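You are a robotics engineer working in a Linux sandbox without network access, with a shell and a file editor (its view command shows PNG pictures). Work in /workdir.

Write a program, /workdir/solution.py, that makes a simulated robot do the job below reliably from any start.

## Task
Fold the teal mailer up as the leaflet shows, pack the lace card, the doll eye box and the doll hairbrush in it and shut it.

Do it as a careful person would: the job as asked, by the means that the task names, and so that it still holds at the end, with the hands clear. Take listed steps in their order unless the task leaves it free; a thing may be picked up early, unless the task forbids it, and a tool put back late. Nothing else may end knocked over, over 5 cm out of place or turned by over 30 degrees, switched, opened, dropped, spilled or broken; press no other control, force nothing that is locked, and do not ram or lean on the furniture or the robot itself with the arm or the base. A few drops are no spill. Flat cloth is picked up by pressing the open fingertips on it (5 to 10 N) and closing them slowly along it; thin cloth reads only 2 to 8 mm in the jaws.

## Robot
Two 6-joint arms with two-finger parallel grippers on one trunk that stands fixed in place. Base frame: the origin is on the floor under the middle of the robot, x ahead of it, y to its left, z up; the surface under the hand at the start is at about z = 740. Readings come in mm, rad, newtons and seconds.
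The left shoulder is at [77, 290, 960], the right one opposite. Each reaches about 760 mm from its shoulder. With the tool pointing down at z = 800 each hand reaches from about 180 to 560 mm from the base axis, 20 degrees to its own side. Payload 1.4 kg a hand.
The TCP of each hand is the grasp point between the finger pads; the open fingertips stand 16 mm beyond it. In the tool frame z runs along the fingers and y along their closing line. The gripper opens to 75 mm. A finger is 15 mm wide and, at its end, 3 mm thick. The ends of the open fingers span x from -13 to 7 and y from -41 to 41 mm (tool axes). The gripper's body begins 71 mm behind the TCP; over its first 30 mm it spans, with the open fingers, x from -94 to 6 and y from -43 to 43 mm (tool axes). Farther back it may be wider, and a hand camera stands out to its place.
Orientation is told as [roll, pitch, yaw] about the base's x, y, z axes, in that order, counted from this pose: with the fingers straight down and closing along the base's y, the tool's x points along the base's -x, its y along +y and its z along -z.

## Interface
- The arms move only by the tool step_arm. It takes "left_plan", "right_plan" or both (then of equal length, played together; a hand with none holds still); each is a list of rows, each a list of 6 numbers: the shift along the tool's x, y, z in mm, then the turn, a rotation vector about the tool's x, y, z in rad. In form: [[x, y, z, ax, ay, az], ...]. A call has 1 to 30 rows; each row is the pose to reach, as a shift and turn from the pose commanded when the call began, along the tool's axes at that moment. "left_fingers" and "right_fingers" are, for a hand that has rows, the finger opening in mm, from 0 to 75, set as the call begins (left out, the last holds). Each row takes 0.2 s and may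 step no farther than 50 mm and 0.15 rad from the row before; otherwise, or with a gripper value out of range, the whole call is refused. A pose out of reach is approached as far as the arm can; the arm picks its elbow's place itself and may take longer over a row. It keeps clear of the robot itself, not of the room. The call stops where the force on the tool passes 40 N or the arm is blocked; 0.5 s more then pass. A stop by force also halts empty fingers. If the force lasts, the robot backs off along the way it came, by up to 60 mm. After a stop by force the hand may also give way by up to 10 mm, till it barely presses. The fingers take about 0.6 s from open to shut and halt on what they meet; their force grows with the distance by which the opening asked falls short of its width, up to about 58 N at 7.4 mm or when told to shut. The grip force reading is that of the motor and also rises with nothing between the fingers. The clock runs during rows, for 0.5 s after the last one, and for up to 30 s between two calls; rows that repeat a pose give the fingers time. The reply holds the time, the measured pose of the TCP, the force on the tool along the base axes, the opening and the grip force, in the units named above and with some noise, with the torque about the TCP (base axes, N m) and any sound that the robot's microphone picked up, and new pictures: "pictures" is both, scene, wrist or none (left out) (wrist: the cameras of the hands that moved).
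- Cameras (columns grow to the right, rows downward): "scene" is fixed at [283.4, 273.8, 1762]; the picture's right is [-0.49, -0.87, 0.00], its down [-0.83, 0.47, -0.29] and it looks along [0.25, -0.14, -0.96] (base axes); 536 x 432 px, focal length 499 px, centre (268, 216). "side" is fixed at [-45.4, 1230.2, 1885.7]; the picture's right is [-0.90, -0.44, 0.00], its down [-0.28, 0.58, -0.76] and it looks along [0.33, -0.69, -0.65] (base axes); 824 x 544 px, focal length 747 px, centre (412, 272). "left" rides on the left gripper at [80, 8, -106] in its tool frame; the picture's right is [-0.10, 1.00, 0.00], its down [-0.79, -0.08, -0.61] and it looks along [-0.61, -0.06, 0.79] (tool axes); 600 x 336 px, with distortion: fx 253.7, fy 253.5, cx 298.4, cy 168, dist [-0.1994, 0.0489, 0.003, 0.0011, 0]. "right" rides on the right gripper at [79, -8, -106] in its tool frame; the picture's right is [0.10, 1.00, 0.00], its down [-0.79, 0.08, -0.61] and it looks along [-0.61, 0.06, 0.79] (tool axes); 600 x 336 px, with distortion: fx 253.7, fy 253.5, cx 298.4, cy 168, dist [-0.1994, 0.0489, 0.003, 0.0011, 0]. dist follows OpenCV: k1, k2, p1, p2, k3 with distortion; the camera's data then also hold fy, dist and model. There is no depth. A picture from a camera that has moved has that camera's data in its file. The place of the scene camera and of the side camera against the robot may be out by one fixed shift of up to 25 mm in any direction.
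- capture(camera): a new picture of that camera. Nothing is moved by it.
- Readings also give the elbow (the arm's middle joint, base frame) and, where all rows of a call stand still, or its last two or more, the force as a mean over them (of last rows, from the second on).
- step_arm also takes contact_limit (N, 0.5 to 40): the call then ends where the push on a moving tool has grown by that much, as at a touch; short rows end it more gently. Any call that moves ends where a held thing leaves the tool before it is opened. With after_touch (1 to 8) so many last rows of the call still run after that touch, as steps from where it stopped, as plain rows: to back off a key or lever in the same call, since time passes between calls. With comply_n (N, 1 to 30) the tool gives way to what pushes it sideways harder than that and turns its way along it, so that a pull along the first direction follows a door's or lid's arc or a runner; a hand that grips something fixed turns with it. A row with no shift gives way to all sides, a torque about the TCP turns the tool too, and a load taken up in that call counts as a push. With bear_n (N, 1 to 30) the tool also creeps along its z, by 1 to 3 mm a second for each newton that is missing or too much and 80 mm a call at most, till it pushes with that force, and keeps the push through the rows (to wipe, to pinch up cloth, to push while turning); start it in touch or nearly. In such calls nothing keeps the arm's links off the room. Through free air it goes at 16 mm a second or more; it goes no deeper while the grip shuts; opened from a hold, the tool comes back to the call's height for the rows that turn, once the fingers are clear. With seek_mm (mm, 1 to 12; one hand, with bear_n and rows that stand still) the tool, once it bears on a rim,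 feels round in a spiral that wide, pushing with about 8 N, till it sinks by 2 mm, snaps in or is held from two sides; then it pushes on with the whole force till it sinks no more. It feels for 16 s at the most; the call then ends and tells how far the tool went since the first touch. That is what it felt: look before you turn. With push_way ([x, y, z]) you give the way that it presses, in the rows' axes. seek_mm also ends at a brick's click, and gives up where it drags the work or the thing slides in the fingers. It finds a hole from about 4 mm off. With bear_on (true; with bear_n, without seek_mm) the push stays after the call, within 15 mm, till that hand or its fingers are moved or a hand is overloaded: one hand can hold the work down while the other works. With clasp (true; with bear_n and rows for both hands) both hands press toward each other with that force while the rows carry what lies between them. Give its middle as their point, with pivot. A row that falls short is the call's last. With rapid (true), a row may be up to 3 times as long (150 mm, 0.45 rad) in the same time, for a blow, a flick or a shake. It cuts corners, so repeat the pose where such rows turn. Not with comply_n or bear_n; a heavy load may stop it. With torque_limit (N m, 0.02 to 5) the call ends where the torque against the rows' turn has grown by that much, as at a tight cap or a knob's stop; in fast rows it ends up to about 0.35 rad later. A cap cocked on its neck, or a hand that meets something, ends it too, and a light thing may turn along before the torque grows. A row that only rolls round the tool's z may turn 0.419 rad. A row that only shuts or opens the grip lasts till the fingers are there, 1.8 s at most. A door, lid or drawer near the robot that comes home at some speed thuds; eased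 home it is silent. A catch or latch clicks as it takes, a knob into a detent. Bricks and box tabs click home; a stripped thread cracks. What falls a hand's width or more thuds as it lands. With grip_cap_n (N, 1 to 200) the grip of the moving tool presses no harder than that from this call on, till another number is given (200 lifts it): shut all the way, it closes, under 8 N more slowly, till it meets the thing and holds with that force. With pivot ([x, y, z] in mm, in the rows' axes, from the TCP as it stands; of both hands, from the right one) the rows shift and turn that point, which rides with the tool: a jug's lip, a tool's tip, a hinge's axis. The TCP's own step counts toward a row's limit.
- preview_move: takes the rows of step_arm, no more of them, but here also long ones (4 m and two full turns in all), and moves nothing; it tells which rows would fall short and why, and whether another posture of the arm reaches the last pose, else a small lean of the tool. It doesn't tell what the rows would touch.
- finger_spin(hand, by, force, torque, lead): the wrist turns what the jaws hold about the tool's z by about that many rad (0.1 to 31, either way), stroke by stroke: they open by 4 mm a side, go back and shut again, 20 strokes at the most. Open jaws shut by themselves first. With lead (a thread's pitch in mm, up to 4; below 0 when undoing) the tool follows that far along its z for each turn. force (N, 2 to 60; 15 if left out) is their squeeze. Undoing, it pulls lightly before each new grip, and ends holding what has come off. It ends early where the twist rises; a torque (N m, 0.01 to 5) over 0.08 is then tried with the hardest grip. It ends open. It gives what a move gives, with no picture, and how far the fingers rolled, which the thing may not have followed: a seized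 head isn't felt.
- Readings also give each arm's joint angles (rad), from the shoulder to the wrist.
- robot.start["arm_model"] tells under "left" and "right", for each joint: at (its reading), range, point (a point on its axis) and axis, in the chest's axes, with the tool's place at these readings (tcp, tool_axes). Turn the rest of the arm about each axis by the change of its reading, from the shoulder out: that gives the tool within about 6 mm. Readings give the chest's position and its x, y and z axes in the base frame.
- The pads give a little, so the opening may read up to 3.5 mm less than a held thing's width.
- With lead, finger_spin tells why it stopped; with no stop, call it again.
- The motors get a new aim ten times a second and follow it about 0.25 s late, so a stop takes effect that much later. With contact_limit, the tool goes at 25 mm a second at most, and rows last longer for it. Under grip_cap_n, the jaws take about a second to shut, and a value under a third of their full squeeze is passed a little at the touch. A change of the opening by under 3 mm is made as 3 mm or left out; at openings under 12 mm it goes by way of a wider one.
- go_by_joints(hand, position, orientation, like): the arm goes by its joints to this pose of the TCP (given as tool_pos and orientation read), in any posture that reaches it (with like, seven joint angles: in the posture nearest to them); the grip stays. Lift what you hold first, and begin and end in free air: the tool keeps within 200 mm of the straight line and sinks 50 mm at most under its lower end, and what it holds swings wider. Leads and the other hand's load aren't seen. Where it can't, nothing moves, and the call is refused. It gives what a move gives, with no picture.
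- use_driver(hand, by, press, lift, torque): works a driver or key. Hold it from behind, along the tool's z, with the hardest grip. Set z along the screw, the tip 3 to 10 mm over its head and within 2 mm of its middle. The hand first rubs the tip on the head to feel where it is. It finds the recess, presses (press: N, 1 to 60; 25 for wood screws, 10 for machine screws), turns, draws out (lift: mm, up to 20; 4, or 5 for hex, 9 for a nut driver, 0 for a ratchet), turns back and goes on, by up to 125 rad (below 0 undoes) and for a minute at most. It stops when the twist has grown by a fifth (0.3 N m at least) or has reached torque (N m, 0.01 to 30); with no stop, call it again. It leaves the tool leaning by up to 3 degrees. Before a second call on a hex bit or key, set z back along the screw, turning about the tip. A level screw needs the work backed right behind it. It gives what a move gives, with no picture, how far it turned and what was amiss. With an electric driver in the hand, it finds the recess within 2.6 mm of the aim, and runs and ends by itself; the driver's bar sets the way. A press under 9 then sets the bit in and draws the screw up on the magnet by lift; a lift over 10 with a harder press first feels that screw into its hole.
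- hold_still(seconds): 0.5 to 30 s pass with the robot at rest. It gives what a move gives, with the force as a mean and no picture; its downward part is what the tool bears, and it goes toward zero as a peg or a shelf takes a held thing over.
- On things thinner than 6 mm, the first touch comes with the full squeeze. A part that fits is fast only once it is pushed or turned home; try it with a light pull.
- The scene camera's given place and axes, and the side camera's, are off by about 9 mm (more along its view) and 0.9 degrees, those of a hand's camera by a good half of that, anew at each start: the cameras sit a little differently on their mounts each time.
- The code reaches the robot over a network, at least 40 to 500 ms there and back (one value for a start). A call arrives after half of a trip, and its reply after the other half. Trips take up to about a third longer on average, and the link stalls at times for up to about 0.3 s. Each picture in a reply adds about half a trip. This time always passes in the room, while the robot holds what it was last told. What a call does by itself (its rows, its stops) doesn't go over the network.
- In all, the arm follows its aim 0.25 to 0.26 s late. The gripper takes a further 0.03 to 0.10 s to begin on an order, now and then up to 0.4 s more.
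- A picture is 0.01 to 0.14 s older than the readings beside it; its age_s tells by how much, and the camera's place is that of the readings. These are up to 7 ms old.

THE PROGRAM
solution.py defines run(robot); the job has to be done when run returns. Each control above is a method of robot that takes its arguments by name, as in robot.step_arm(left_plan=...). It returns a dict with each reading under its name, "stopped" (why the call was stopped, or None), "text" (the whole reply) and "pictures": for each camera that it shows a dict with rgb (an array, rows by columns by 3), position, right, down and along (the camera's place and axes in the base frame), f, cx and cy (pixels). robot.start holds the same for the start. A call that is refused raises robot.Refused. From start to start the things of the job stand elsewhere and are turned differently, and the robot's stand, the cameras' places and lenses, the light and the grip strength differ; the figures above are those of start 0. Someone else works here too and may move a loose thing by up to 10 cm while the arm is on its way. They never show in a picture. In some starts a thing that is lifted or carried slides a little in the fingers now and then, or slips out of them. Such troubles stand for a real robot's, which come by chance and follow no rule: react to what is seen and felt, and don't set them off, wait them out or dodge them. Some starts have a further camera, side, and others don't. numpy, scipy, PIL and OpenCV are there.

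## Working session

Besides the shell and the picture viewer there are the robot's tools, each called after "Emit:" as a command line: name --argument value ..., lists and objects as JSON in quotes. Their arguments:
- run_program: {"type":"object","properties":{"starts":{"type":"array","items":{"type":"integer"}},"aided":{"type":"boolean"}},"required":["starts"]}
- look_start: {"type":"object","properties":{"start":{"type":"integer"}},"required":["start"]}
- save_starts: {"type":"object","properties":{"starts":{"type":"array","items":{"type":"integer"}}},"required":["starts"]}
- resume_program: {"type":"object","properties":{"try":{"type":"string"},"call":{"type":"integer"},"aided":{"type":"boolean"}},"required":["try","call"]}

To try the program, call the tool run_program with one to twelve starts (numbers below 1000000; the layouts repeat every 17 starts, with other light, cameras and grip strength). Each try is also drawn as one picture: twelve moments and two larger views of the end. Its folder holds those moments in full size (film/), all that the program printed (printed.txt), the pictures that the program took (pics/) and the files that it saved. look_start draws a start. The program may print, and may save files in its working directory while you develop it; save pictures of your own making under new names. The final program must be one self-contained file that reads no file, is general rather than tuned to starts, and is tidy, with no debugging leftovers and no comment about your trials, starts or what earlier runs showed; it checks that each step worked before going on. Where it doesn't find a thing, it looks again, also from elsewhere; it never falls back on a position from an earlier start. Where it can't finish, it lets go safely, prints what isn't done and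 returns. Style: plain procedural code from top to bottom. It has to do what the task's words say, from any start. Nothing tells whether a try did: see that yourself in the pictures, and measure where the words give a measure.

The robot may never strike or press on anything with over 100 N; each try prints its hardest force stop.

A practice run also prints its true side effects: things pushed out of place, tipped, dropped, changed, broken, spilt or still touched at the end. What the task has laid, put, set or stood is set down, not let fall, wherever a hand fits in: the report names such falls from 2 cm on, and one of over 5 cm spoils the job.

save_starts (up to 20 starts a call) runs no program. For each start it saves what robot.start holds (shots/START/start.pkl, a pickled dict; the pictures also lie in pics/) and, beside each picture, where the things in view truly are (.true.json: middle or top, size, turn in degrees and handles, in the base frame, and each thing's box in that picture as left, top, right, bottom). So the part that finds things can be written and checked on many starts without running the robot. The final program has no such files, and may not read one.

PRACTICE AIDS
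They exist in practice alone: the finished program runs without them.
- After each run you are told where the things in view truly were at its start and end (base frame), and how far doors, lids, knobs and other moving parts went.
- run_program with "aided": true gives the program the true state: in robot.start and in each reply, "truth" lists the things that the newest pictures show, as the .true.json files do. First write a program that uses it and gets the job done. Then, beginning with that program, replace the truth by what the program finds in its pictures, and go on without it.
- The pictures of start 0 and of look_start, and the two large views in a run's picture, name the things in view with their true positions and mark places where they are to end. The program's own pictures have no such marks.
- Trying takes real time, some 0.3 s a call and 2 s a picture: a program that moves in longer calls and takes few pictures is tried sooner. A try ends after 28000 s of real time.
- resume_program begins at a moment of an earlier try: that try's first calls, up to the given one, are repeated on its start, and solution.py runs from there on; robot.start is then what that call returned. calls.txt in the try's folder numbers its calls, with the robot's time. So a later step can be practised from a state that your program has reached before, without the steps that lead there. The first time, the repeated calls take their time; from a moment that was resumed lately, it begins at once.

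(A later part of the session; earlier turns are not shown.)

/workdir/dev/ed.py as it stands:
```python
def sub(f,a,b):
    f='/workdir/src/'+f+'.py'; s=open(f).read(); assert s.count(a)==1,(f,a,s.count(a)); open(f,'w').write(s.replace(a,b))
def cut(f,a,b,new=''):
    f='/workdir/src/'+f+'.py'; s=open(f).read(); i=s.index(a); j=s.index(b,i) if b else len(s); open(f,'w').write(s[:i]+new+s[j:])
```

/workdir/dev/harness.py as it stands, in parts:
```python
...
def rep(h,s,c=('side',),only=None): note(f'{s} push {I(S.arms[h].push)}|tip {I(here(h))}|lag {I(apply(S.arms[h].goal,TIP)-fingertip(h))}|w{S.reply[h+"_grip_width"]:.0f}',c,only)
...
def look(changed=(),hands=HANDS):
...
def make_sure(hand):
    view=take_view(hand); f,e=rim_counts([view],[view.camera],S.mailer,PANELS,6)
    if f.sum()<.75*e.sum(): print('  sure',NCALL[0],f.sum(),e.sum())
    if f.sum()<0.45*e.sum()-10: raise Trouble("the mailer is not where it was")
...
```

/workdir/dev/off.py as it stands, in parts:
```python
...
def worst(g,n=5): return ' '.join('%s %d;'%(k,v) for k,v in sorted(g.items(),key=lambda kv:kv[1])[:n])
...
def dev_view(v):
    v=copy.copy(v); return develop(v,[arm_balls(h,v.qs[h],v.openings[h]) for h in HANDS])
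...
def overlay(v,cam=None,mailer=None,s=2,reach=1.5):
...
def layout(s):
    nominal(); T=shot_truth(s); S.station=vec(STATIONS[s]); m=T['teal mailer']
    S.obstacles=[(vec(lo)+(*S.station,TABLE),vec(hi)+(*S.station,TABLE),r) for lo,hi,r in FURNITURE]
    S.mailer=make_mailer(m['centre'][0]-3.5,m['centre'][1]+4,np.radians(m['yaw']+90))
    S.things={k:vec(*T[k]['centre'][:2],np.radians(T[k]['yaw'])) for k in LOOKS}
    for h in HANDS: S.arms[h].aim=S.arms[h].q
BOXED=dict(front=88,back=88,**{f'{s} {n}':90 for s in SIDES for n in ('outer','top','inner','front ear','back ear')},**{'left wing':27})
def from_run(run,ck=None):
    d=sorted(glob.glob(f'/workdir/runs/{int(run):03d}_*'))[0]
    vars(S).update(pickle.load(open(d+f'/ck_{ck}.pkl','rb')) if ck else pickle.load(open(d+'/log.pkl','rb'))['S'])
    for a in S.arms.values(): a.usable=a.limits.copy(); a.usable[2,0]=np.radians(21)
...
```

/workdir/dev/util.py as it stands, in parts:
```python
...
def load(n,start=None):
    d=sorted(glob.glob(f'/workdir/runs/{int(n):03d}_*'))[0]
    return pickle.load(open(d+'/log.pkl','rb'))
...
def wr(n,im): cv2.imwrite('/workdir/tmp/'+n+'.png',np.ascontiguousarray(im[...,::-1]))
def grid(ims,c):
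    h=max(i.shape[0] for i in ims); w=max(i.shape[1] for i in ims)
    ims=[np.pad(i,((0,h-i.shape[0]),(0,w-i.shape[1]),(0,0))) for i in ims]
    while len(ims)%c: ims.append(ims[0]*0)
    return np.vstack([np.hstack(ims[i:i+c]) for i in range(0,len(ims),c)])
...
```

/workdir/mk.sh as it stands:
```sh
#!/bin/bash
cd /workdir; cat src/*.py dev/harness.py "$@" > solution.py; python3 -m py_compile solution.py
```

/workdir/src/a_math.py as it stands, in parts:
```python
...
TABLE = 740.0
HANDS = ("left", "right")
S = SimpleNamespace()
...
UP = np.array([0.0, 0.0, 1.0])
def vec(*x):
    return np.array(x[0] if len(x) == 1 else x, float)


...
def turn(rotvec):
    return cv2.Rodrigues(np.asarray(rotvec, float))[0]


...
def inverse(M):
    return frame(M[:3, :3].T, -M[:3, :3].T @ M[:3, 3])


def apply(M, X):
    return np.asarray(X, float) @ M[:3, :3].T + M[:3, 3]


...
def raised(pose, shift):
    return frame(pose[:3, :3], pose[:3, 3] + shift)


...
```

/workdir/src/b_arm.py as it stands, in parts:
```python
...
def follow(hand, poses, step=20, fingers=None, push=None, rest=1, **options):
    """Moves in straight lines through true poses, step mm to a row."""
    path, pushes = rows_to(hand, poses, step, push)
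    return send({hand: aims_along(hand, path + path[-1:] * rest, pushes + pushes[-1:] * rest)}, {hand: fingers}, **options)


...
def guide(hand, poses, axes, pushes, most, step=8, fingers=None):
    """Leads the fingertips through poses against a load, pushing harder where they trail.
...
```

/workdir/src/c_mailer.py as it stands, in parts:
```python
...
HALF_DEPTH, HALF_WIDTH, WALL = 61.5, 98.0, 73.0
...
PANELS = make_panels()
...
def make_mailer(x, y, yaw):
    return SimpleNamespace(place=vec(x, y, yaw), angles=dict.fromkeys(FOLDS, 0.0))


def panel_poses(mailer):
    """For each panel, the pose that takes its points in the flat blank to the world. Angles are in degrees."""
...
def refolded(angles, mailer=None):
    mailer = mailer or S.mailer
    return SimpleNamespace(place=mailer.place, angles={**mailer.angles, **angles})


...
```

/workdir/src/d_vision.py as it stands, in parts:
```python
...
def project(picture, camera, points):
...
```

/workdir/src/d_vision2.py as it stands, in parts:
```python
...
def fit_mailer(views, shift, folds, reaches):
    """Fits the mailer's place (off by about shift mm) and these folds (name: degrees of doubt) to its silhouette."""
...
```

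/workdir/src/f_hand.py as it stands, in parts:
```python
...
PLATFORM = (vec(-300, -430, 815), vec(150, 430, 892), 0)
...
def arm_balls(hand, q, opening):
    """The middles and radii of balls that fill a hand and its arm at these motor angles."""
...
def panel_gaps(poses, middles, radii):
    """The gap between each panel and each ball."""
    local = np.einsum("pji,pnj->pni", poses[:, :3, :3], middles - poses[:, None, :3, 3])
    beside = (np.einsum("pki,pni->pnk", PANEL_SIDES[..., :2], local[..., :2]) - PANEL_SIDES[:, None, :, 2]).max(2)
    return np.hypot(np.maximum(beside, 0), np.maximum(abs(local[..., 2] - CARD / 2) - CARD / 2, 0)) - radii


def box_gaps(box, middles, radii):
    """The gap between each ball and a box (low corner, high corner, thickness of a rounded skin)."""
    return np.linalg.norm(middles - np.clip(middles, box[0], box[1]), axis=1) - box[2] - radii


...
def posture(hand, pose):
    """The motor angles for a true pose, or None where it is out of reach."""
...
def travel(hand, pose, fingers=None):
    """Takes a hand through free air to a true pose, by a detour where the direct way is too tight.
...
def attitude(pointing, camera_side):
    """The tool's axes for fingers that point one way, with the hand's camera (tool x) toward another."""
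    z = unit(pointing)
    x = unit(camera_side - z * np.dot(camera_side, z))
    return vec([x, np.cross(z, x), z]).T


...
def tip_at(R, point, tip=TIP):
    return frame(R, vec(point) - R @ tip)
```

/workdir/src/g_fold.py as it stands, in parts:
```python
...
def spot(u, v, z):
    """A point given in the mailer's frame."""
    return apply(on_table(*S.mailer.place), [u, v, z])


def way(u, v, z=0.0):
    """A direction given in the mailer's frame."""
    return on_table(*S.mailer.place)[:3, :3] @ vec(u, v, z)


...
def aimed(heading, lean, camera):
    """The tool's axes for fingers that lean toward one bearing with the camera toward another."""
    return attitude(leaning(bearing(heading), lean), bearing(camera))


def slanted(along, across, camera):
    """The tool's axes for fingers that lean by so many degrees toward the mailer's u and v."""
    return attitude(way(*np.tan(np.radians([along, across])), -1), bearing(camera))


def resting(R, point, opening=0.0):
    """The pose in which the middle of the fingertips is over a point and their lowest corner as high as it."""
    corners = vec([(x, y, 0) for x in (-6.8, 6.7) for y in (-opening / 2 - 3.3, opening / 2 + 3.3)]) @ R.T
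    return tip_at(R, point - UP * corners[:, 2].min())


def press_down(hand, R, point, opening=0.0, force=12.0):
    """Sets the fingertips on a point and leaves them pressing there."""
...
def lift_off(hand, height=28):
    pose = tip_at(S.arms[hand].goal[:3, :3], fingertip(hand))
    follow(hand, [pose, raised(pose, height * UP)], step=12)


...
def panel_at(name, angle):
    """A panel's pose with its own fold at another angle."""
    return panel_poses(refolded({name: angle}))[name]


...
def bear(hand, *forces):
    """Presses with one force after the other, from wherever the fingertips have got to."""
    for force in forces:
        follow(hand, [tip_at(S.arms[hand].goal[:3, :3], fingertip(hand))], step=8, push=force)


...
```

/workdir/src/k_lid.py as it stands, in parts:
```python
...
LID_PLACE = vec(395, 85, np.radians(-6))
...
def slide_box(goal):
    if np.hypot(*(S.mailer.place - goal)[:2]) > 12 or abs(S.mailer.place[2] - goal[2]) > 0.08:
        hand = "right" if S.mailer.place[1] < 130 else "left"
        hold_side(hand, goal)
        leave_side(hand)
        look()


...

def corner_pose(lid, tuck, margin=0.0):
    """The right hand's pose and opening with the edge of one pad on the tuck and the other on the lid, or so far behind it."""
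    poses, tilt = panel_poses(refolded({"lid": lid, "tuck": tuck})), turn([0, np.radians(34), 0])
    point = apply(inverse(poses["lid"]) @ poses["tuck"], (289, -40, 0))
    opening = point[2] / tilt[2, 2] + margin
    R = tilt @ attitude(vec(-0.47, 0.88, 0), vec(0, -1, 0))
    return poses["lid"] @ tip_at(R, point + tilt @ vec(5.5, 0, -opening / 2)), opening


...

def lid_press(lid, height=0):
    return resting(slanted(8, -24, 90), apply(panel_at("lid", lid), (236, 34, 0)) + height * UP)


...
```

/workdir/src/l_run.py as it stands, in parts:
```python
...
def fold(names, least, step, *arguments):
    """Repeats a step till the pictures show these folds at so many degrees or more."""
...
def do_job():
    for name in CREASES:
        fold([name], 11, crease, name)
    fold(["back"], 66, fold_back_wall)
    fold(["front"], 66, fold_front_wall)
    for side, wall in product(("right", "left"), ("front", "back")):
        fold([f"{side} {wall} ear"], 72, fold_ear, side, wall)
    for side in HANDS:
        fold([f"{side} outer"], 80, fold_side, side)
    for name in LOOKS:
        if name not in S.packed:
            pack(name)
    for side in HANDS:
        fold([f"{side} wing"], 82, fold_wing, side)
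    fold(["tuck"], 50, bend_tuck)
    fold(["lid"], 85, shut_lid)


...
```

```bash
cd /workdir && cat dev/off.py | head -120; cat tmp/l1.py; cat tmp/l3.py; cat dev/show.py | head -40
```

```text
# offline access to the program's code
import sys; sys.path.insert(0,'/workdir/dev')
from util import load,wr,grid,proj,rect
import pickle,glob,copy,time
for _f in sorted(glob.glob('/workdir/src/*.py')): exec(compile(open(_f).read(),_f,'exec'))
np.set_printoptions(precision=1, suppress=True, linewidth=200)
def nominal():
    d=pickle.load(open('/workdir/shots/0/start.pkl','rb'))
    S.stand=np.zeros(6); S.arms={h:make_arm(d,h) for h in HANDS}; S.obstacles=[]; S.reply=d; S.things={}
    for h in HANDS: S.arms[h].q=posture(h,PARKED[h]); S.arms[h].goal=PARKED[h]
def check(hand,pose,opening,angles=None,label='',skip=(),mate=None):
    """prints reach margin and clearances of a pose"""
    if angles: S.mailer.angles.update(angles)
    arm=S.arms[hand]; q=posture(hand,pose)
    if q is None: print(label,'UNREACHABLE',pose[:3,3],pose[:3,2]*10); return None
    arm.q=q; arm.opening=opening; m,r=arm_balls(hand,q,opening); n=len(HAND_BALLS); body=np.r_[~FINGERTIP,np.ones(len(r)-n,bool)]
    g=panel_gaps(vec(list(panel_poses(S.mailer).values())),m[body],r[body]).min(1); names=list(PANELS)
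    o=[i for i in np.argsort(g) if names[i] not in skip][:2]
    mm,mr=arm_balls(other(hand),S.arms[other(hand)].q,S.arms[other(hand)].opening)
    mg=np.minimum(q-arm.limits[:,0],arm.limits[:,1]-q)
    print(label,'q',np.degrees(q).round().astype(int),'lim %d'%np.degrees(mg.min()),'table %d'%(m[body,2]-r[body]-TABLE).min(),'plat %d'%box_gaps(PLATFORM,m[:-3],r[:-3]).min(),'mate %d'%(cdist(m,mm)-r[:,None]-mr).min(),' '.join('%s %d'%(names[i],g[i]) for i in o),'ymin %d'%(m[:n+3,1]-r[:n+3]).min() if hand=='right' else '')
    return q
def held(name,angles,point,pointing,side):
    m=SimpleNamespace(place=S.mailer.place,angles={**S.mailer.angles,**angles})
    return panel_poses(m)[name]@frame(attitude(vec(pointing),vec(side)),point)
def stats(hand,pose,opening):
    arm=S.arms[hand]; q=posture(hand,pose)
    if q is None: return None
    m,r=arm_balls(hand,q,opening); n=len(HAND_BALLS); body=np.r_[HAND_BALLS[:,2]<-35,np.ones(len(r)-n,bool)]
    return np.degrees(np.minimum(q-arm.limits[:,0],arm.limits[:,1]-q).min()),(m[body,2]-r[body]-TABLE).min(),box_gaps(PLATFORM,m[:-3],r[:-3]).min()
def search(LB,spots,idx,n=3,hand='right',heads=range(30,121,15),leans=(25,38,50,57)):
  for u,v in spots:
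    res=[]
    for hd in heads:
     for lean in leans:
      for c in range(0,360,30):
        pose=resting(aimed(hd,lean,c),spot(u,v,CARD)); st=stats(hand,pose,0)
        if st is None or st[0]<15 or st[1]<12 or st[2]<35: continue
        m,r=arm_balls(hand,posture(hand,pose),0); keep=np.r_[~FINGERTIP,np.ones(len(r)-len(FINGERTIP),bool)]
        g=min(panel_gaps(P,m[keep],r[keep])[idx].min() for P,_ in LB); g2=min((cdist(m,lm)-r[:,None]-lr).min() for _,(lm,lr) in LB)
        res.append((int(min(g,g2-5)),u,v,hd,lean,c,np.round(st),int(g),int(g2)))
    res.sort(key=lambda r:-r[0]); [print(r) for r in res[:n]]
def shot(hand,pose,op=0): return (vec(list(panel_poses(S.mailer).values())),arm_balls(hand,posture(hand,pose),op))
def gaps(shots,skip={}):
    """shots: list of (angles, {hand:(pose,opening)}); returns dict of worst gaps"""
    out={}
    def put(k,v): out[k]=min(out.get(k,999),v)
    names=list(PANELS)
    for ang,hands in shots:
        P=vec(list(panel_poses(SimpleNamespace(place=S.mailer.place,angles={**S.mailer.angles,**ang})).values())); B={}
        G={}
        for h,(pose,op,*push) in hands.items():
            arm=S.arms[h]; key=(h,pose.tobytes(),op)
            if key not in CACHE:
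                q=posture(h,pose); CACHE[key]=None if q is None else (q,arm_balls(h,q,op))
                if q is not None: arm.q=q
            if CACHE[key] is None: put(h+' reach',-99); continue
            q,(m,r)=CACHE[key]; B[h]=(m,r); n=len(HAND_BALLS); aim=q
            if push:
                M,ax,pt=forward(arm,q); aim=q+np.cross(ax,apply(M,TIP)-pt)@push[0]/1000/STIFFNESS
                ma,ra=arm_balls(h,aim,op); put(h+' plat aim',box_gaps(PLATFORM,ma[:-3],ra[:-3]).min()-20); put(h+' lim aim',np.degrees(np.minimum(aim-arm.limits[:,0],arm.limits[:,1]-aim).min())+5)
            G[h]=guarded_balls(h,aim)
            put(h+' lim',np.degrees(np.minimum(q-arm.limits[:,0],arm.limits[:,1]-q).min()))
            body=np.r_[HAND_BALLS[:,2]<-35,np.ones(len(r)-n,bool)]
            put(h+' table',(m[body,2]-r[body]-TABLE).min()); put(h+' plat',box_gaps(PLATFORM,m[:-3],r[:-3]).min()-20)
            for k,b in OBST.items(): put(h+' '+k,box_gaps(b,m,r).min()-8)
            g=panel_gaps(P,m,r)
            for i,nm in enumerate(names): put(h+':'+nm,(g[i][body].min()+5 if nm in skip.get(h,()) else g[i].min()))
        if len(B)==2: put('guard',balls_gap(G['left'],G['right'])+5); put('mate',(cdist(B['left'][0],B['right'][0])-B['left'][1][:,None]-B['right'][1]).min())
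    return out
CACHE={}; OBST={}
def worst(g,n=5): return ' '.join('%s %d;'%(k,v) for k,v in sorted(g.items(),key=lambda kv:kv[1])[:n])
def climb(f,x,step,n=300,seed=0,lo=None,hi=None):
    rnd=np.random.default_rng(seed); x=vec(x); step=vec(step)
    def sc(x):
        v=vec(list(f(x).values())); return -4*np.log(np.exp(-np.clip(v,-99,200)/4).sum())
    b=sc(x)
    for i in range(n):
        y=x+step*rnd.normal(size=len(x))*(rnd.random(len(x))<.4)*(1-.7*i/n)
        if lo is not None: y=np.clip(y,lo,hi)
        s=sc(y)
        if s>b: x,b=y,s
    CACHE.clear(); return x,b

def dev_view(v):
    v=copy.copy(v); return develop(v,[arm_balls(h,v.qs[h],v.openings[h]) for h in HANDS])
def tname(k): return k.replace(' wall top',' top').replace(' wall','').replace('lid wing','wing').replace('tuck flap','tuck')
def overlay(v,cam=None,mailer=None,s=2,reach=1.5):
    cam=v.camera if cam is None else cam; mailer=mailer or S.mailer
    im=(255*(v.picture['rgb']/255)**.8*(.7+.3*v.free[...,None])).astype(np.uint8); im=cv2.resize(im,None,fx=s,fy=s,interpolation=cv2.INTER_CUBIC)
    for nm,P in panel_poses(mailer).items():
        o=PANELS[nm].outline; Q=np.vstack([np.linspace(a,b,8) for a,b in zip(o,np.roll(o,-1,0))]); Q=apply(P,np.c_[Q,np.full(len(Q),CARD/2)])
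        if (unit(Q-cam[:3,3])@cam[:3,2]).min()>.4: cv2.polylines(im,[np.round((project(v.picture,cam,Q)+.5)*s-.5).astype(np.int32)],True,(255,0,255),1)
    r=find_rims(v,cam,mailer,reach)
    for p,t in zip(r.seen,r.trust): cv2.circle(im,np.round((p+.5)*s-.5).astype(int).tolist(),1,(255,255,0) if t==1 else (255,0,0),-1)
    return im[::-1,::-1] if v.name in HANDS else im
def shot_truth(s):
    import json
    T={}
    for f in glob.glob(f'/workdir/shots/{s}/pics/*.true.json'):
        dd=json.load(open(f)); dd=dd if isinstance(dd,list) else dd.get('things',dd)
        for t in dd: T[t['name']]=t
    return T
STATIONS=[(525,-258),(425,-208),(475,-208),(475,-208),(475,-408),(475,-358),(425,-258),(475,-258),(475,-258),(525,-308),(475,-208),(525,-308),(525,-408),(425,-208),(425,-208),(425,-308),(425,-358)]
def layout(s):
    nominal(); T=shot_truth(s); S.station=vec(STATIONS[s]); m=T['teal mailer']
    S.obstacles=[(vec(lo)+(*S.station,TABLE),vec(hi)+(*S.station,TABLE),r) for lo,hi,r in FURNITURE]
    S.mailer=make_mailer(m['centre'][0]-3.5,m['centre'][1]+4,np.radians(m['yaw']+90))
    S.things={k:vec(*T[k]['centre'][:2],np.radians(T[k]['yaw'])) for k in LOOKS}
    for h in HANDS: S.arms[h].aim=S.arms[h].q
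BOXED=dict(front=88,back=88,**{f'{s} {n}':90 for s in SIDES for n in ('outer','top','inner','front ear','back ear')},**{'left wing':27})
def from_run(run,ck=None):
    d=sorted(glob.glob(f'/workdir/runs/{int(run):03d}_*'))[0]
    vars(S).update(pickle.load(open(d+f'/ck_{ck}.pkl','rb')) if ck else pickle.load(open(d+'/log.pkl','rb'))['S'])
    for a in S.arms.values(): a.usable=a.limits.copy(); a.usable[2,0]=np.radians(21)
def at_call(run,n):
    e=[e for e in load(run)['log'] if e['n']==n][0]
    for h in HANDS: a=S.arms[h]; a.q=e['q'][h]; a.aim=e['aim'][h]; a.opening=e['r'][h+'_grip_width']
def why(hand,q,opening=0):
    m,r=arm_balls(hand,q,opening); mate=S.arms[other(hand)]; g=panel_gaps(vec(list(panel_poses(S.mailer).values())),m,r).min(1)
exec(open('/workdir/dev/off.py').read())
layout(1); S.things={}
S.mailer=make_mailer(*LID_PLACE); S.mailer.angles.update(BOXED); S.mailer.angles.update({'left wing':94,'right wing':94,'tuck':55})
def cp(hand,lid,tuck,tilt,v,sl,margin=0,lever=36,flip=1):
    s=SIDES[hand]
    poses = panel_poses(refolded({"lid": lid, "tuck": tuck}))
    point = apply(inverse(poses["lid"]) @ poses["tuck"], (253+lever, v, 0))
    T = turn([0, np.radians(tilt), 0])
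    opening = point[2] / T[2, 2] + margin
    a=np.radians(sl)
    R = T @ attitude(vec(-np.cos(a), -s*np.sin(a), 0), vec(0, s, 0)*flip)
    return poses["lid"] @ tip_at(R, point + T @ vec(5.5, 0, -opening / 2)), opening
hand='right'; s=-1
for v in (55,35):
    for sl in (50,60,70,78):
      for tilt in (30,38):
        out=[]
        for lid,tuck,t,m in ((0,62,tilt,14),(0,124,tilt,0),(35,124,tilt,0),(68,124,tilt,0),(68,84,tilt,14)):
            p,o=cp(hand,lid,tuck,t,v*s,sl,m); q=posture(hand,p)
            if q is None: out.append('  --  '); continue
            S.arms[hand].q=q
            lim=np.degrees(np.minimum(q-S.arms[hand].limits[:,0],S.arms[hand].limits[:,1]-q)); mm,r=arm_balls(hand,q,o)
            out.append('e%d l%d(j%d)'%(np.degrees(q[2]),lim.min(),lim.argmin()))
            if lid==68:
                g=panel_gaps(vec(list(panel_poses(refolded({"lid": lid, "tuck": tuck})).values())),mm,r).min(1); d=dict(zip(PANELS,g)); [d.pop(k) for k in ('lid','tuck')]
                d.update(plat=box_gaps(PLATFORM,mm[:-3],r[:-3]).min()-21,obst=min(box_gaps(b,mm,r).min() for b in S.obstacles),table=(mm[:,2]-r-TABLE).min()); out[-1]+=' '+worst(d,2)
        print(v,sl,tilt,' | '.join(out))
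exec(open('/workdir/dev/off.py').read())
for run in (78,79,77):
    from_run(77,1167); V=load(run)['views']; first=True; ims=[]
    for i,v in enumerate(V):
        if v.name!='right' or v.hands['right'][2,2]<-.7 and v.hands['right'][2,3]>950: continue
        T={}
        for w in V:
            if abs(w.n-v.n)<=3: T.update(w.truth)
        if first: S.mailer=copy.deepcopy(v.mailer); first=False
        d=dev_view(v); t=time.time()
        cams=fit_mailer([d],1.5,{'lid':8,'tuck':15},(30,20,12,6,3))
        f,e=rim_counts([d],cams,S.mailer,PANELS); k=list(PANELS).index('tuck')
        print(run,v.n,'lid %.0f/%s tuck %.0f/%s'%(S.mailer.angles['lid'],T.get('lid',{}).get('now'),S.mailer.angles['tuck'],T.get('tuck',{}).get('now')),S.mailer.place[:2],'%.0f'%np.degrees(S.mailer.place[2]),f.sum(),e.sum(),'tuck',f[k],e[k],'%.1fs'%(time.time()-t))
        if run==79 and len(ims)<6: ims.append(overlay(d,cams[0],s=1,reach=3))
    if ims: wr('a',grid(ims,3))
import sys; sys.path.insert(0,'/workdir/dev')
from util import *
if __name__=='__main__':
    # show.py run cols scale crop(x0,y0,x1,y1|-) n | lo-hi[:cam] ...
    V=load(sys.argv[1])['views']; cols=int(sys.argv[2]); sc=float(sys.argv[3]); crop=sys.argv[4]; ims=[]
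    for a in sys.argv[5:]:
        r=a.split(':'); lo,hi=map(int,(r[0].split('-')*2)[:2])
        for v in V:
            if lo<=v.n<=hi and (len(r)<2 or v.name in r[1]):
                im=v.picture['rgb']
                if v.name in('left','right'): im=im[::-1,::-1]
                if crop!='-': x0,y0,x1,y1=map(int,crop.split(',')); im=im[y0:y1,x0:x1]
                im=cv2.resize(im,None,fx=sc,fy=sc,interpolation=cv2.INTER_CUBIC if sc>1 else cv2.INTER_AREA); im=(255*(im/255)**.8).astype(np.uint8)
                cv2.putText(im,f'{v.n} {v.name}',(3,14),0,.5,(255,255,0),1); ims.append(im)
    wr('a',grid(ims,cols))
```

```bash
cd /workdir && cat > tmp/l4.py <<'E'
exec(open('/workdir/dev/off.py').read())
layout(1); S.things={}
S.mailer=make_mailer(*LID_PLACE); S.mailer.angles.update(BOXED); S.mailer.angles.update({'left wing':94,'right wing':94,'tuck':55})
def cp(lid,tuck,b,sl,gap=0,lever=36,v=-40):
    poses = panel_poses(refolded({"lid": lid, "tuck": tuck}))
    front = apply(inverse(poses["lid"]) @ poses["tuck"], (253+lever, v, 0)); back=vec(253-b,v,0); ac=front-back
    T = turn([0, np.arctan2(ac[0],ac[2]), 0]); opening=min(75,np.linalg.norm(ac)+gap)
    a=np.radians(sl)
    R = T @ attitude(vec(-np.cos(a), np.sin(a), 0), vec(0, -1, 0))
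    return poses["lid"] @ tip_at(R, back + T @ vec(5.5, 0, opening / 2)), opening
hand='right'
for b in (26,34):
    for sl in (62,72,80):
        out=[]
        for lid,tuck,m in ((-6,58,14),(10,58,14),(20,58,14),(30,58,14),(42,58,14),(10,117,0),(42,117,0),(68,117,0),(68,90,0)):
            p,o=cp(lid,tuck,b,sl,m); q=posture(hand,p)
            if q is None: out.append('  --  '); continue
            S.arms[hand].q=q
            lim=np.degrees(np.minimum(q-S.arms[hand].limits[:,0],S.arms[hand].limits[:,1]-q)); mm,r=arm_balls(hand,q,o)
            out.append('e%d l%d(j%d)'%(np.degrees(q[2]),lim.min(),lim.argmin()))
            if lid==68:
                g=panel_gaps(vec(list(panel_poses(refolded({"lid": lid, "tuck": tuck})).values())),mm,r).min(1); d=dict(zip(PANELS,g)); [d.pop(k) for k in ('lid','tuck')]
                d.update(plat=box_gaps(PLATFORM,mm[:-3],r[:-3]).min()-21,obst=min(box_gaps(b,mm,r).min() for b in S.obstacles),table=(mm[:,2]-r-TABLE).min()); out[-1]+=' '+worst(d,2)
        print(b,sl,' | '.join(out))
E
python3 tmp/l4.py
```

```text
26 62 e26 l9(j4) | e71 l17(j4) | e86 l23(j4) | e99 l29(j4) | e113 l37(j4) | e99 l36(j4) | e132 l42(j2) | e148 l18(j3) right wing 9; front 17; | e143 l31(j2) front 14; right wing 14;
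26 72 e81 l10(j4) | e95 l16(j4) | e105 l21(j4) | e114 l26(j4) | e124 l33(j4) | e110 l31(j4) | e137 l37(j2) | e148 l5(j3) right wing 6; right outer 12; | e146 l21(j3) right wing 9; front 13;
26 80 e96 l15(j4) | e108 l19(j4) | e116 l23(j4) | e123 l27(j4) | e131 l32(j4) | e118 l28(j4) | e139 l23(j3) |   --   | e146 l5(j3) right wing 6; front 13;
34 62   --   | e68 l15(j4) | e84 l21(j4) | e97 l26(j4) | e110 l34(j4) | e91 l31(j4) | e126 l48(j2) | e144 l30(j2) right wing 12; front 18; | e139 l35(j2) front 14; right wing 16;
34 72 e81 l8(j4) | e94 l15(j4) | e103 l20(j4) | e112 l24(j4) | e122 l31(j4) | e105 l26(j4) | e132 l42(j2) | e146 l15(j3) right wing 8; right top 16; | e143 l26(j3) right wing 10; front 13;
34 80 e96 l14(j4) | e107 l18(j4) | e114 l22(j4) | e121 l25(j4) | e129 l30(j4) | e114 l25(j4) | e135 l28(j3) | e145 l2(j3) right wing 5; right top 9; | e144 l10(j3) right wing 6; front 13;
```

```bash
cd /workdir
python3 - <<'E'
import sys; sys.path.insert(0,'dev')
from ed import *
cut('k_lid','def corner_pose(','def lid_press(','''def corner_pose(lid, tuck, gap=0.0):
    """The right hand's pose and opening with one fingertip on the lid's back and the other on the tuck, or so far off it."""
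    poses, back = panel_poses(refolded({"lid": lid, "tuck": tuck})), vec(219, -40, 0)
    across = apply(inverse(poses["lid"]) @ poses["tuck"], (289, -40, 0)) - back
    tilt, opening = turn([0, np.arctan2(across[0], across[2]), 0]), min(np.linalg.norm(across) + gap, 75)
    R = tilt @ attitude(vec(-np.interp(lid, (0, 60), (0.27, 0.53)), 1, 0), vec(0, -1, 0))
    return poses["lid"] @ tip_at(R, back + tilt @ vec(5.5, 0, opening / 2)), opening


PINCHED, TUCKED = 115, 68


def lead_corner(lid, tuck, down, forward, gap=0.0):
    """One step of the right hand, pushing down along the lid and forward on it with so many N."""
    pose, opening = corner_pose(lid, tuck, gap)
    guide("right", [pose], panel_at("lid", lid)[:3, :3], (-down, 0, forward), (1.5, 1.5, 3), fingers=opening)


def tuck_in():
    """Pinches the tuck against the lid and swings both down till the tuck is behind the front wall.

    The finger behind the lid leans on it first, and the hand turns about that, so that the lid cannot give way to the other finger.
    It is left holding the lid down. Meanwhile the left hand bears on a side wall's top.
    """
    lid, tuck = S.mailer.angles["lid"], S.mailer.angles["tuck"]
    if lid < 8:
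        slide_box(LID_PLACE)
    press_down("left", aimed(-90, 30, 180), spot(-15, 93.5, WALL + 4))
    first, opening = corner_pose(lid - 9, tuck, 14)
    travel("right", raised(first, way(0, -25, 30)), opening)
    follow("right", [first, corner_pose(lid - 2, tuck, 14)[0]], step=8)
    leaning_lid, pinched_lid = min(lid + 9, 51), min(lid + 22, 51)
    lead_corner((lid + leaning_lid) / 2, tuck, 0, 0.8, 14)
    lead_corner(leaning_lid, tuck, 0, 1.6, 7)
    for lid, tuck, down in np.linspace((leaning_lid, tuck, 1), (pinched_lid, PINCHED, 3), 9):
        lead_corner(lid, tuck, down, 1.8)
    for lid in np.r_[np.linspace(pinched_lid, TUCKED, 7)[1:], TUCKED]:
        lead_corner(lid, PINCHED, 3, 2.2)
    for tuck, down in ((106, 2), (98, 0.7), (88, 0)):
        lead_corner(TUCKED, tuck, down, 2.2)
    S.mailer.angles.update(lid=TUCKED, tuck=103)
    lift_off("left")


''')
E
cat > dev/x.py <<'E'
RESUME=(77,1167)
_ti=tuck_in
def tuck_in():
    WATCH.update(every=2,cams=('right','scene','side'),only=('lid','tuck')); _ti(); rep('right','in',('right','left','scene','side'),('lid','tuck','wing','back')); STOP[0]=lambda:True
def main(): do_job()
E
./mk.sh dev/x.py && sed -n '/^def lid_press/,$p' src/k_lid.py | head -8
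```

```text
def lid_press(lid, height=0):
    return resting(slanted(8, -24, 90), apply(panel_at("lid", lid), (236, 34, 0)) + height * UP)


def shut_lid():
    """Tucks the lid in, unless it is so already, and presses it home."""
    tucked = S.mailer.angles["lid"] > 58 and S.mailer.angles["tuck"] > 82
    if not tucked:
```

Emit:
resume_program --try "077_start14" --call 1167 --aided true

```text
start 14: the program ran to its end; ended at 2004 s after 90 calls; force stops 0; side effects: none; picture: runs/080_start14/film.png
truly, at the start (base frame, mm): teal mailer middle [334.0, 241.0, 741.0], turned -64.0 degrees; lace card middle [502.0, -90.0, 748.0], turned -128.0 degrees; teal mailer inside top [338.0, 243.0, 743.0], turned -64.0 degrees; doll eye box middle [297.0, -42.0, 748.0], turned 153.0 degrees; doll hairbrush middle [609.0, 21.0, 748.0], turned -164.0 degrees; pinned hair strip middle [285.0, -496.0, 756.0], turned 0.0 degrees; pinned hair strip middle [341.0, -496.0, 756.0], turned 0.0 degrees; teal mailer front wall middle [247.0, 198.0, 741.0], turned to 0.0 degrees (shut 90.0, open 0.0); pinned hair strip middle [397.0, -496.0, 756.0], turned 0.0 degrees; teal mailer back wall middle [422.0, 285.0, 741.0], turned to -0.0 degrees (shut 90.0, open 0.0); teal mailer right outer wall middle [394.0, 120.0, 741.0], turned to -0.0 degrees (shut 90.0, open 0.0); teal mailer right front ear middle [302.0, 89.0, 741.0], turned to -0.0 degrees (shut 90.0, open 0.0); teal mailer left outer wall middle [275.0, 363.0, 741.0], turned to 0.0 degrees (shut 90.0, open 0.0); teal mailer left front ear middle [193.0, 309.0, 741.0], turned to -0.0 degrees (shut 90.0, open 0.0); pinned hair strip middle [453.0, -496.0, 756.0], turned 0.0 degrees; teal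 mailer right back ear middle [475.0, 174.0, 741.0], turned to 0.0 degrees (shut 90.0, open 0.0)
truly, at the end (base frame, mm): teal mailer right wall top middle [386.0, -5.0, 815.0], turned to 85.5 degrees (shut 90.0, open 0.0); teal mailer left wall top middle [405.0, 184.0, 815.0], turned to 77.3 degrees (shut 90.0, open 0.0); teal mailer right lid wing middle [388.0, 5.0, 785.0], turned to 93.6 degrees (shut 90.0, open 0.0); teal mailer right outer wall middle [385.0, -8.0, 778.0], turned to 89.6 degrees (shut 90.0, open 0.0); teal mailer left lid wing middle [405.0, 175.0, 785.0], turned to 93.1 degrees (shut 90.0, open 0.0); teal mailer right inner wall middle [386.0, -1.0, 779.0], turned to 93.9 degrees (shut 90.0, open 0.0); teal mailer left outer wall middle [405.0, 188.0, 778.0], turned to 89.7 degrees (shut 90.0, open 0.0); teal mailer left inner wall middle [405.0, 181.0, 780.0], turned to 102.0 degrees (shut 90.0, open 0.0); teal mailer lid middle [396.0, 90.0, 812.0], turned to 91.2 degrees (shut 90.0, open 0.0); teal mailer front wall middle [334.0, 96.0, 778.0], turned to 89.3 degrees (shut 90.0, open 0.0); pinned hair strip middle [341.0, -208.0, 756.0], turned -180.0 degrees; pinned hair strip middle [397.0, -208.0, 756.0], turned -180.0 degrees; pinned hair strip middle [285.0, -208.0, 756.0], turned -180.0 degrees; teal mailer back wall middle [456.0, 84.0, 778.0], turned to 91.0 degrees (shut 90.0, open 0.0); pinned hair strip middle [453.0, -208.0, 756.0], turned -180.0 degrees; pinned hair strip middle [509.0, -207.0, 756.0], turned -180.0 degrees
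truly, parts that move: teal mailer front wall turns from 90 (shut) to 0 (open) degrees: 0 at the start, 0 to 89.8 on the way, 89.3 at the end; teal mailer back wall turns from 90 (shut) to 0 (open) degrees: -0 at the start, -0 to 91.1 on the way, 91 at the end; teal mailer right outer wall turns from 90 (shut) to 0 (open) degrees: -0 at the start, -0 to 89.6 on the way, 89.6 at the end; teal mailer right front ear turns from 90 (shut) to 0 (open) degrees: -0 at the start, -0 to 89.6 on the way, 89.6 at the end; teal mailer left outer wall turns from 90 (shut) to 0 (open) degrees: 0 at the start, 0 to 90.1 on the way, 89.7 at the end; teal mailer left front ear turns from 90 (shut) to 0 (open) degrees: -0 at the start, -0 to 89.7 on the way, 89.6 at the end; teal mailer right back ear turns from 90 (shut) to 0 (open) degrees: 0 at the start, 0 to 0 on the way, 0 at the end; teal mailer right lid wing turns from 90 (shut) to 0 (open) degrees: 93.7 at the start, 93.6 to 93.7 on the way, 93.6 at the end
  r push -1 0 -0|tip 41 -38 194|lag -1 -2 -1|w75 [1178] 396 90 741 y-6 t0 lid=3 tuck=61
  r push -2 -1 -2|tip 32 -38 187|lag 3 -2 -2|w62 [1183] 395 90 741 y-6 t0 lid=7 tuck=62
  r push -1 -1 -2|tip 27 -41 179|lag 1 1 1|w59 [1188] 395 90 741 y-6 t0 lid=11 tuck=78
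  r push -1 -1 -3|tip 20 -40 175|lag 1 0 -1|w52 [1193] 395 90 741 y-6 t0 lid=14 tuck=90
  r push -0 -0 -4|tip 16 -40 171|lag 1 -0 -3|w46 [1198] 395 90 741 y-6 t0 lid=17 tuck=101
  r push 1 -0 -5|tip 10 -40 164|lag 3 -1 -2|w40 [1203] 395 90 741 y-6 t0 lid=21 tuck=115
  r push 2 0 -4|tip -8 -39 148|lag -1 -1 -2|w40 [1208] 395 90 741 y-6 t0 lid=33 tuck=119
  r push 3 -0 -4|tip -25 -39 124|lag 0 -1 1|w40 [1213] 395 90 741 y-6 t0 lid=50 tuck=121
  r push 3 -1 -3|tip -34 -39 99|lag -1 -1 1|w40 [1218] 396 90 741 y-6 t0 lid=67 tuck=121
  r push 2 -1 -2|tip -31 -39 107|lag -6 -0 -7|w43 [1223] 396 90 741 y-6 t0 lid=62 tuck=120
  r push -1 -1 -1|tip -36 -40 107|lag -6 1 -4|w52 [1228] 396 90 741 y-6 t0 lid=62 tuck=106
  in push -1 -1 -1|tip -35 -41 107|lag -6 1 -4|w52 [1233] 396 90 741 y-6 t0 Lwing=93 lid=62 Rwing=94 tuck=106
  l push -0 0 -2|tip -37 34 97|lag -0 0 2|w0 [1242] 396 90 741 y-6 t0 lid=78 tuck=100
  l push -1 0 -1|tip -39 34 78|lag -0 0 2|w0 [1247] 396 90 741 y-6 t0 lid=89 tuck=91
fold t2001 (393 84 -6) off 2 -10 -0 s97 front=91/89 back=91/91 lid=85/91 tuck=94/88 LFear=85/90 LBear=85 Lwing=95/93 Louter=90/90 Ltop=98/77 Linner=88/102 RFear=86 RBear=87 Rwing=94/94 Router=91/90 Rtop=92/86 Rinner=90/94 lead_c~9 shut_l~2 ck 1257
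real 77 cpu 4 sim 2003.7
```

```bash
cd /workdir && cat dev/lg.py; python3 dev/lg.py 80 right 1213 1229; grep -n "left the tool" runs/080_start14/calls.txt | head; sed -n 1214,1226p runs/080_start14/calls.txt | cut -c1-200
```

```text
# lg.py run hand lo hi [ck]: tip in the mailer's frame (of checkpoint ck), error, force
exec(open('/workdir/dev/off.py').read())
L=load(sys.argv[1]); h=sys.argv[2]; lo,hi=int(sys.argv[3]),int(sys.argv[4]); B=np.eye(4); B[2,3]=-740
if len(sys.argv)>5:
    r,c=sys.argv[5].split(':'); from_run(r,c); B=inverse(on_table(*S.mailer.place))
I=lambda x:' '.join('%d'%round(v) for v in x)
for e in L['log']:
    if lo<=e['n']<=hi and e['name']!='capture':
        t=apply(B@e['true'][h],TIP); g=apply(B@e['goal'][h],TIP); r=e['r']
        print(e['n'],'tip',I(t),'| err',I(t-g),'| rot %d'%np.degrees(np.linalg.norm(rotvec_of(e['true'][h][:3,:3].T@e['goal'][h][:3,:3]))),'| F',I(r[h+'_contact_force']),'| w',r[h+'_grip_width'],(r['stopped'] or '')[:60],'CLICK'*r['text'].count('click'))
1214 tip 360 49 112 | err 0 1 -1 | rot 0 | F -2 0 6 | w 39.8  
1215 tip 357 50 99 | err 1 1 -1 | rot 0 | F -2 0 3 | w 39.8  
1219 tip 357 49 100 | err 1 0 0 | rot 0 | F -1 5 -2 | w 39.8  
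1220 tip 359 49 107 | err 6 0 7 | rot 1 | F -3 0 1 | w 42.6  
1224 tip 355 50 105 | err 4 0 3 | rot 0 | F -3 -1 -1 | w 48.1  
1225 tip 354 48 107 | err 6 -1 4 | rot 0 | F 2 2 -3 | w 52.2  
1229 tip 355 48 107 | err 6 -1 4 | rot 0 | F -1 0 -1 | w 52.2  
1214 1960.3 s step_arm
1215 1961.3 s step_arm
1216 1961.3 s capture
1217 1961.5 s capture
1218 1961.6 s capture
1219 1962.4 s step_arm
1220 1963.9 s step_arm
1221 1964.0 s capture
1222 1964.2 s capture
1223 1964.3 s capture
1224 1965.3 s step_arm
1225 1966.3 s step_arm
1226 1966.4 s capture
```

```bash
cd /workdir && cat > tmp/l5.py <<'E'
exec(open('/workdir/dev/off.py').read())
from_run(80,1257); V=load(80)['views'][-3:]; D=[dev_view(v) for v in V]
cams=fit_mailer(D,1,{'lid':.1},(3,))
ims=[]
for d,c in zip(D,cams):
    im=overlay(d,c,s=3,reach=2); p=project(d.picture,c,spot(0,0,50))*3
    if d.name in HANDS: p=vec(im.shape[1],im.shape[0])-p
    w=330 if d.name in HANDS else 150
    x,y=p.astype(int); im=np.pad(im,((400,400),(400,400),(0,0)))[y+400-w:y+400+w,x+400-w:x+400+w]; ims.append(cv2.resize(im,(500,500)))
wr('a',grid(ims,3))
E
python3 tmp/l5.py
```

```text
(no output)
```

View /workdir/tmp/a.png

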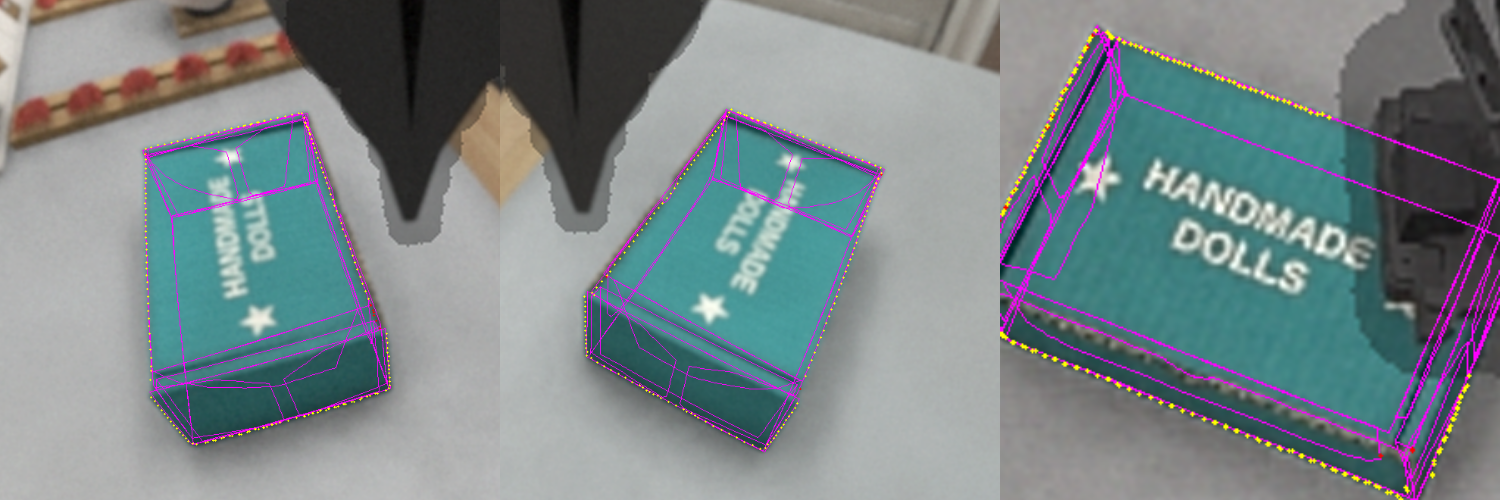

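```bash
cd /workdir && python3 - <<'E'
import sys; sys.path.insert(0,'dev')
from ed import *
cut('k_lid','def corner_pose(',None,'''def corner_pose(lid, tuck, gap=0.0, lever=36):
    """The right hand's pose and opening with one fingertip on the lid's back and the other on the tuck, or so far off it."""
    poses, back = panel_poses(refolded({"lid": lid, "tuck": tuck})), vec(219, -40, 0)
    across = apply(inverse(poses["lid"]) @ poses["tuck"], (253 + lever, -40, 0)) - back
    tilt, opening = turn([0, np.arctan2(across[0], across[2]), 0]), min(np.linalg.norm(across) + gap, 75)
    R = tilt @ attitude(vec(-np.interp(lid, (0, 60), (0.27, 0.53)), 1, 0), vec(0, -1, 0))
    return poses["lid"] @ tip_at(R, back + tilt @ vec(5.5, 0, opening / 2)), opening


def lead_corner(lid, tuck, down, forward, gap=0.0, lever=36):
    """One step of the right hand, pushing down along the lid and forward on it with so many N."""
    pose, opening = corner_pose(lid, tuck, gap, lever)
    guide("right", [pose], panel_at("lid", lid)[:3, :3], (-down, 0, forward), (1.5, 1.5, 3), fingers=opening)


def tuck_in():
    """Pinches the tuck against the lid and swings both down till the tuck is behind the front wall.

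    The finger behind the lid leans on it first, and the hand turns about that, so that the lid cannot give way to the other finger.
    Meanwhile the left hand bears on a side wall's top.
    """
    if S.mailer.angles["lid"] < 8:
        slide_box(LID_PLACE)
    lid, tuck = S.mailer.angles["lid"], S.mailer.angles["tuck"]
    press_down("left", aimed(-90, 30, 180), spot(-15, 93.5, WALL + 4))
    first, opening = corner_pose(lid - 9, tuck, 14)
    travel("right", raised(first, way(0, -25, 30)), opening)
    follow("right", [first, corner_pose(lid - 2, tuck, 14)[0]], step=8)
    leaning_lid, pinched_lid = min(lid + 9, 51), min(lid + 22, 51)
    lead_corner((lid + leaning_lid) / 2, tuck, 0, 0.8, 14)
    lead_corner(leaning_lid, tuck, 0, 1.6, 7)
    for lid, tuck, down in np.linspace((leaning_lid, tuck, 1), (pinched_lid, 114, 3), 9):
        lead_corner(lid, tuck, down, 1.8)
    for lid in np.linspace(pinched_lid, 67, 7)[1:]:
        lead_corner(lid, 114, 3, 2.2)
    for lid, tuck, lever, down in ((70, 106, 32, 2), (73, 90, 27, 0.5), (77, 68, 22, 0), (81, 38, 18, 0)):
        lead_corner(lid, tuck, down, 3, lever=lever)
    last = corner_pose(62, 38, lever=18)[0]
    follow("right", [last, raised(last, way(0, -25, 30))], step=8)
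    S.mailer.angles.update(lid=74, tuck=100)
    lift_off("left")


def press_lid():
    def pose_at(lid, height=0):
        return resting(slanted(8, -24, 90), apply(panel_at("lid", lid), (236, 10, 0)) + height * UP)

    start = S.mailer.angles["lid"]
    travel("left", pose_at(start, 30), 0)
    make_sure("left")
    follow("left", [pose_at(start, 6)], step=8)
    guide("left", [pose_at(lid) for lid in np.linspace(start, 90, 5)], np.eye(3), -2 * UP, (1, 1, 3))
    bear("left", -7 * UP)
    S.mailer.angles.update(lid=90, tuck=88)
    lift_off("left", 50)


def shut_lid():
    """Tucks the lid in unless it is so already, and presses it home once the pictures show that."""
    def tucked():
        return S.mailer.angles["lid"] > 60 and S.mailer.angles["tuck"] > 85

    if not tucked():
        tuck_in()
        look(["lid"])
    if tucked():
        press_lid()


''')
sub('l_run','fold(["lid"], 85, shut_lid)','fold(["lid"], 83, shut_lid)')
E
cat > dev/x.py <<'E'
RESUME=(77,1167)
_lc=lead_corner
def lead_corner(lid,*a,**k):
    _lc(lid,*a,**k)
    if lid>66: rep('right','r%d'%lid,('right','scene'),('lid','tuck'))
def main(): do_job()
E
./mk.sh dev/x.py
```

```text
(no output)
```

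Emit:
resume_program --try "077_start14" --call 1167 --aided true

```text
start 14: the program ran to its end; ended at 2002 s after 65 calls; force stops 0; side effects: none; picture: runs/081_start14/film.png
truly, at the start (base frame, mm): teal mailer middle [334.0, 241.0, 741.0], turned -64.0 degrees; lace card middle [502.0, -90.0, 748.0], turned -128.0 degrees; teal mailer inside top [338.0, 243.0, 743.0], turned -64.0 degrees; doll eye box middle [297.0, -42.0, 748.0], turned 153.0 degrees; doll hairbrush middle [609.0, 21.0, 748.0], turned -164.0 degrees; pinned hair strip middle [285.0, -496.0, 756.0], turned 0.0 degrees; pinned hair strip middle [341.0, -496.0, 756.0], turned 0.0 degrees; teal mailer front wall middle [247.0, 198.0, 741.0], turned to 0.0 degrees (shut 90.0, open 0.0); pinned hair strip middle [397.0, -496.0, 756.0], turned 0.0 degrees; teal mailer back wall middle [422.0, 285.0, 741.0], turned to -0.0 degrees (shut 90.0, open 0.0); teal mailer right outer wall middle [394.0, 120.0, 741.0], turned to -0.0 degrees (shut 90.0, open 0.0); teal mailer right front ear middle [302.0, 89.0, 741.0], turned to -0.0 degrees (shut 90.0, open 0.0); teal mailer left outer wall middle [275.0, 363.0, 741.0], turned to 0.0 degrees (shut 90.0, open 0.0); teal mailer left front ear middle [193.0, 309.0, 741.0], turned to -0.0 degrees (shut 90.0, open 0.0); pinned hair strip middle [453.0, -496.0, 756.0], turned 0.0 degrees; teal mailer right back ear middle [475.0, 174.0, 741.0], turned to 0.0 degrees (shut 90.0, open 0.0)
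truly, at the end (base frame, mm): teal mailer middle [396.0, 90.0, 741.0], turned -96.0 degrees; lace card middle [400.0, 129.0, 751.0], turned 174.0 degrees; doll eye box middle [391.0, 45.0, 751.0], turned -7.0 degrees; doll hairbrush middle [392.0, 86.0, 751.0], turned 174.0 degrees; teal mailer right wall top middle [386.0, -5.0, 815.0], turned to 85.6 degrees (shut 90.0, open 0.0); teal mailer left wall top middle [405.0, 184.0, 815.0], turned to 77.3 degrees (shut 90.0, open 0.0); teal mailer right lid wing middle [389.0, 5.0, 785.0], turned to 93.6 degrees (shut 90.0, open 0.0); teal mailer right outer wall middle [386.0, -8.0, 778.0], turned to 89.6 degrees (shut 90.0, open 0.0); teal mailer right inner wall middle [387.0, -1.0, 779.0], turned to 93.8 degrees (shut 90.0, open 0.0); teal mailer left lid wing middle [406.0, 175.0, 785.0], turned to 93.2 degrees (shut 90.0, open 0.0); teal mailer left outer wall middle [405.0, 188.0, 778.0], turned to 89.7 degrees (shut 90.0, open 0.0); teal mailer left inner wall middle [405.0, 181.0, 780.0], turned to 102.0 degrees (shut 90.0, open 0.0); teal mailer lid middle [396.0, 90.0, 812.0], turned to 91.3 degrees (shut 90.0, open 0.0); teal mailer front wall middle [334.0, 96.0, 778.0], turned to 89.5 degrees (shut 90.0, open 0.0); teal mailer tuck flap middle [337.0, 96.0, 777.0], turned to 88.3 degrees (shut 90.0, open 0.0); pinned hair strip middle [341.0, -208.0, 756.0], turned -180.0 degrees
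truly, parts that move: teal mailer front wall turns from 90 (shut) to 0 (open) degrees: 0 at the start, 0 to 89.8 on the way, 89.5 at the end; teal mailer back wall turns from 90 (shut) to 0 (open) degrees: -0 at the start, -0 to 90.9 on the way, 90.9 at the end; teal mailer right outer wall turns from 90 (shut) to 0 (open) degrees: -0 at the start, -0 to 89.6 on the way, 89.6 at the end; teal mailer right front ear turns from 90 (shut) to 0 (open) degrees: -0 at the start, -0 to 89.6 on the way, 89.6 at the end; teal mailer left outer wall turns from 90 (shut) to 0 (open) degrees: 0 at the start, 0 to 90.3 on the way, 89.7 at the end; teal mailer left front ear turns from 90 (shut) to 0 (open) degrees: -0 at the start, -0 to 90 on the way, 89.6 at the end; teal mailer right back ear turns from 90 (shut) to 0 (open) degrees: 0 at the start, 0 to 89.6 on the way, 89.6 at the end; teal mailer right lid wing turns from 90 (shut) to 0 (open) degrees: 93.7 at the start, 93.6 to 93.7 on the way, 93.6 at the end
  r67 push 3 -1 -2|tip -34 -39 101|lag -1 -1 1|w41 [1193] 396 90 741 y-6 t0 lid=66 tuck=119
  r70 push 2 -1 -2|tip -34 -39 103|lag -4 -0 -4|w41 [1196] 396 90 741 y-6 t0 lid=65 tuck=117
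  r73 push 1 -1 -2|tip -36 -38 105|lag -5 -1 -7|w46 [1199] 396 90 741 y-6 t0 lid=66 tuck=107
  r77 push -0 -1 -2|tip -38 -38 100|lag -7 -2 -5|w48 [1202] 396 90 741 y-6 t0 lid=71 tuck=103
  r81 push -0 -1 -2|tip -41 -41 94|lag -5 2 -0|w48 [1205] 396 90 741 y-6 t0 lid=79 tuck=99
shut_lid t1979 (394 85 -6) off 1 -9 -0 s97 front=90/90 back=92/91 lid=80/79 tuck=97/99 LFear=85/90 LBear=85 Lwing=95/93 Louter=90/90 Ltop=98/77 Linner=89/102 RFear=86 RBear=86/90 Rwing=94/94 Router=92/90 Rtop=92/86 Rinner=90/94 lead_c~9 ck 1215
fold t1999 (394 85 -6) off 1 -9 -0 s97 lid=85/91 tuck=94/88 Ltop=98/77 Linner=88/102 Rtop=92/86 press_~5 ck 1232
real 58 cpu 5 sim 2001.8
```

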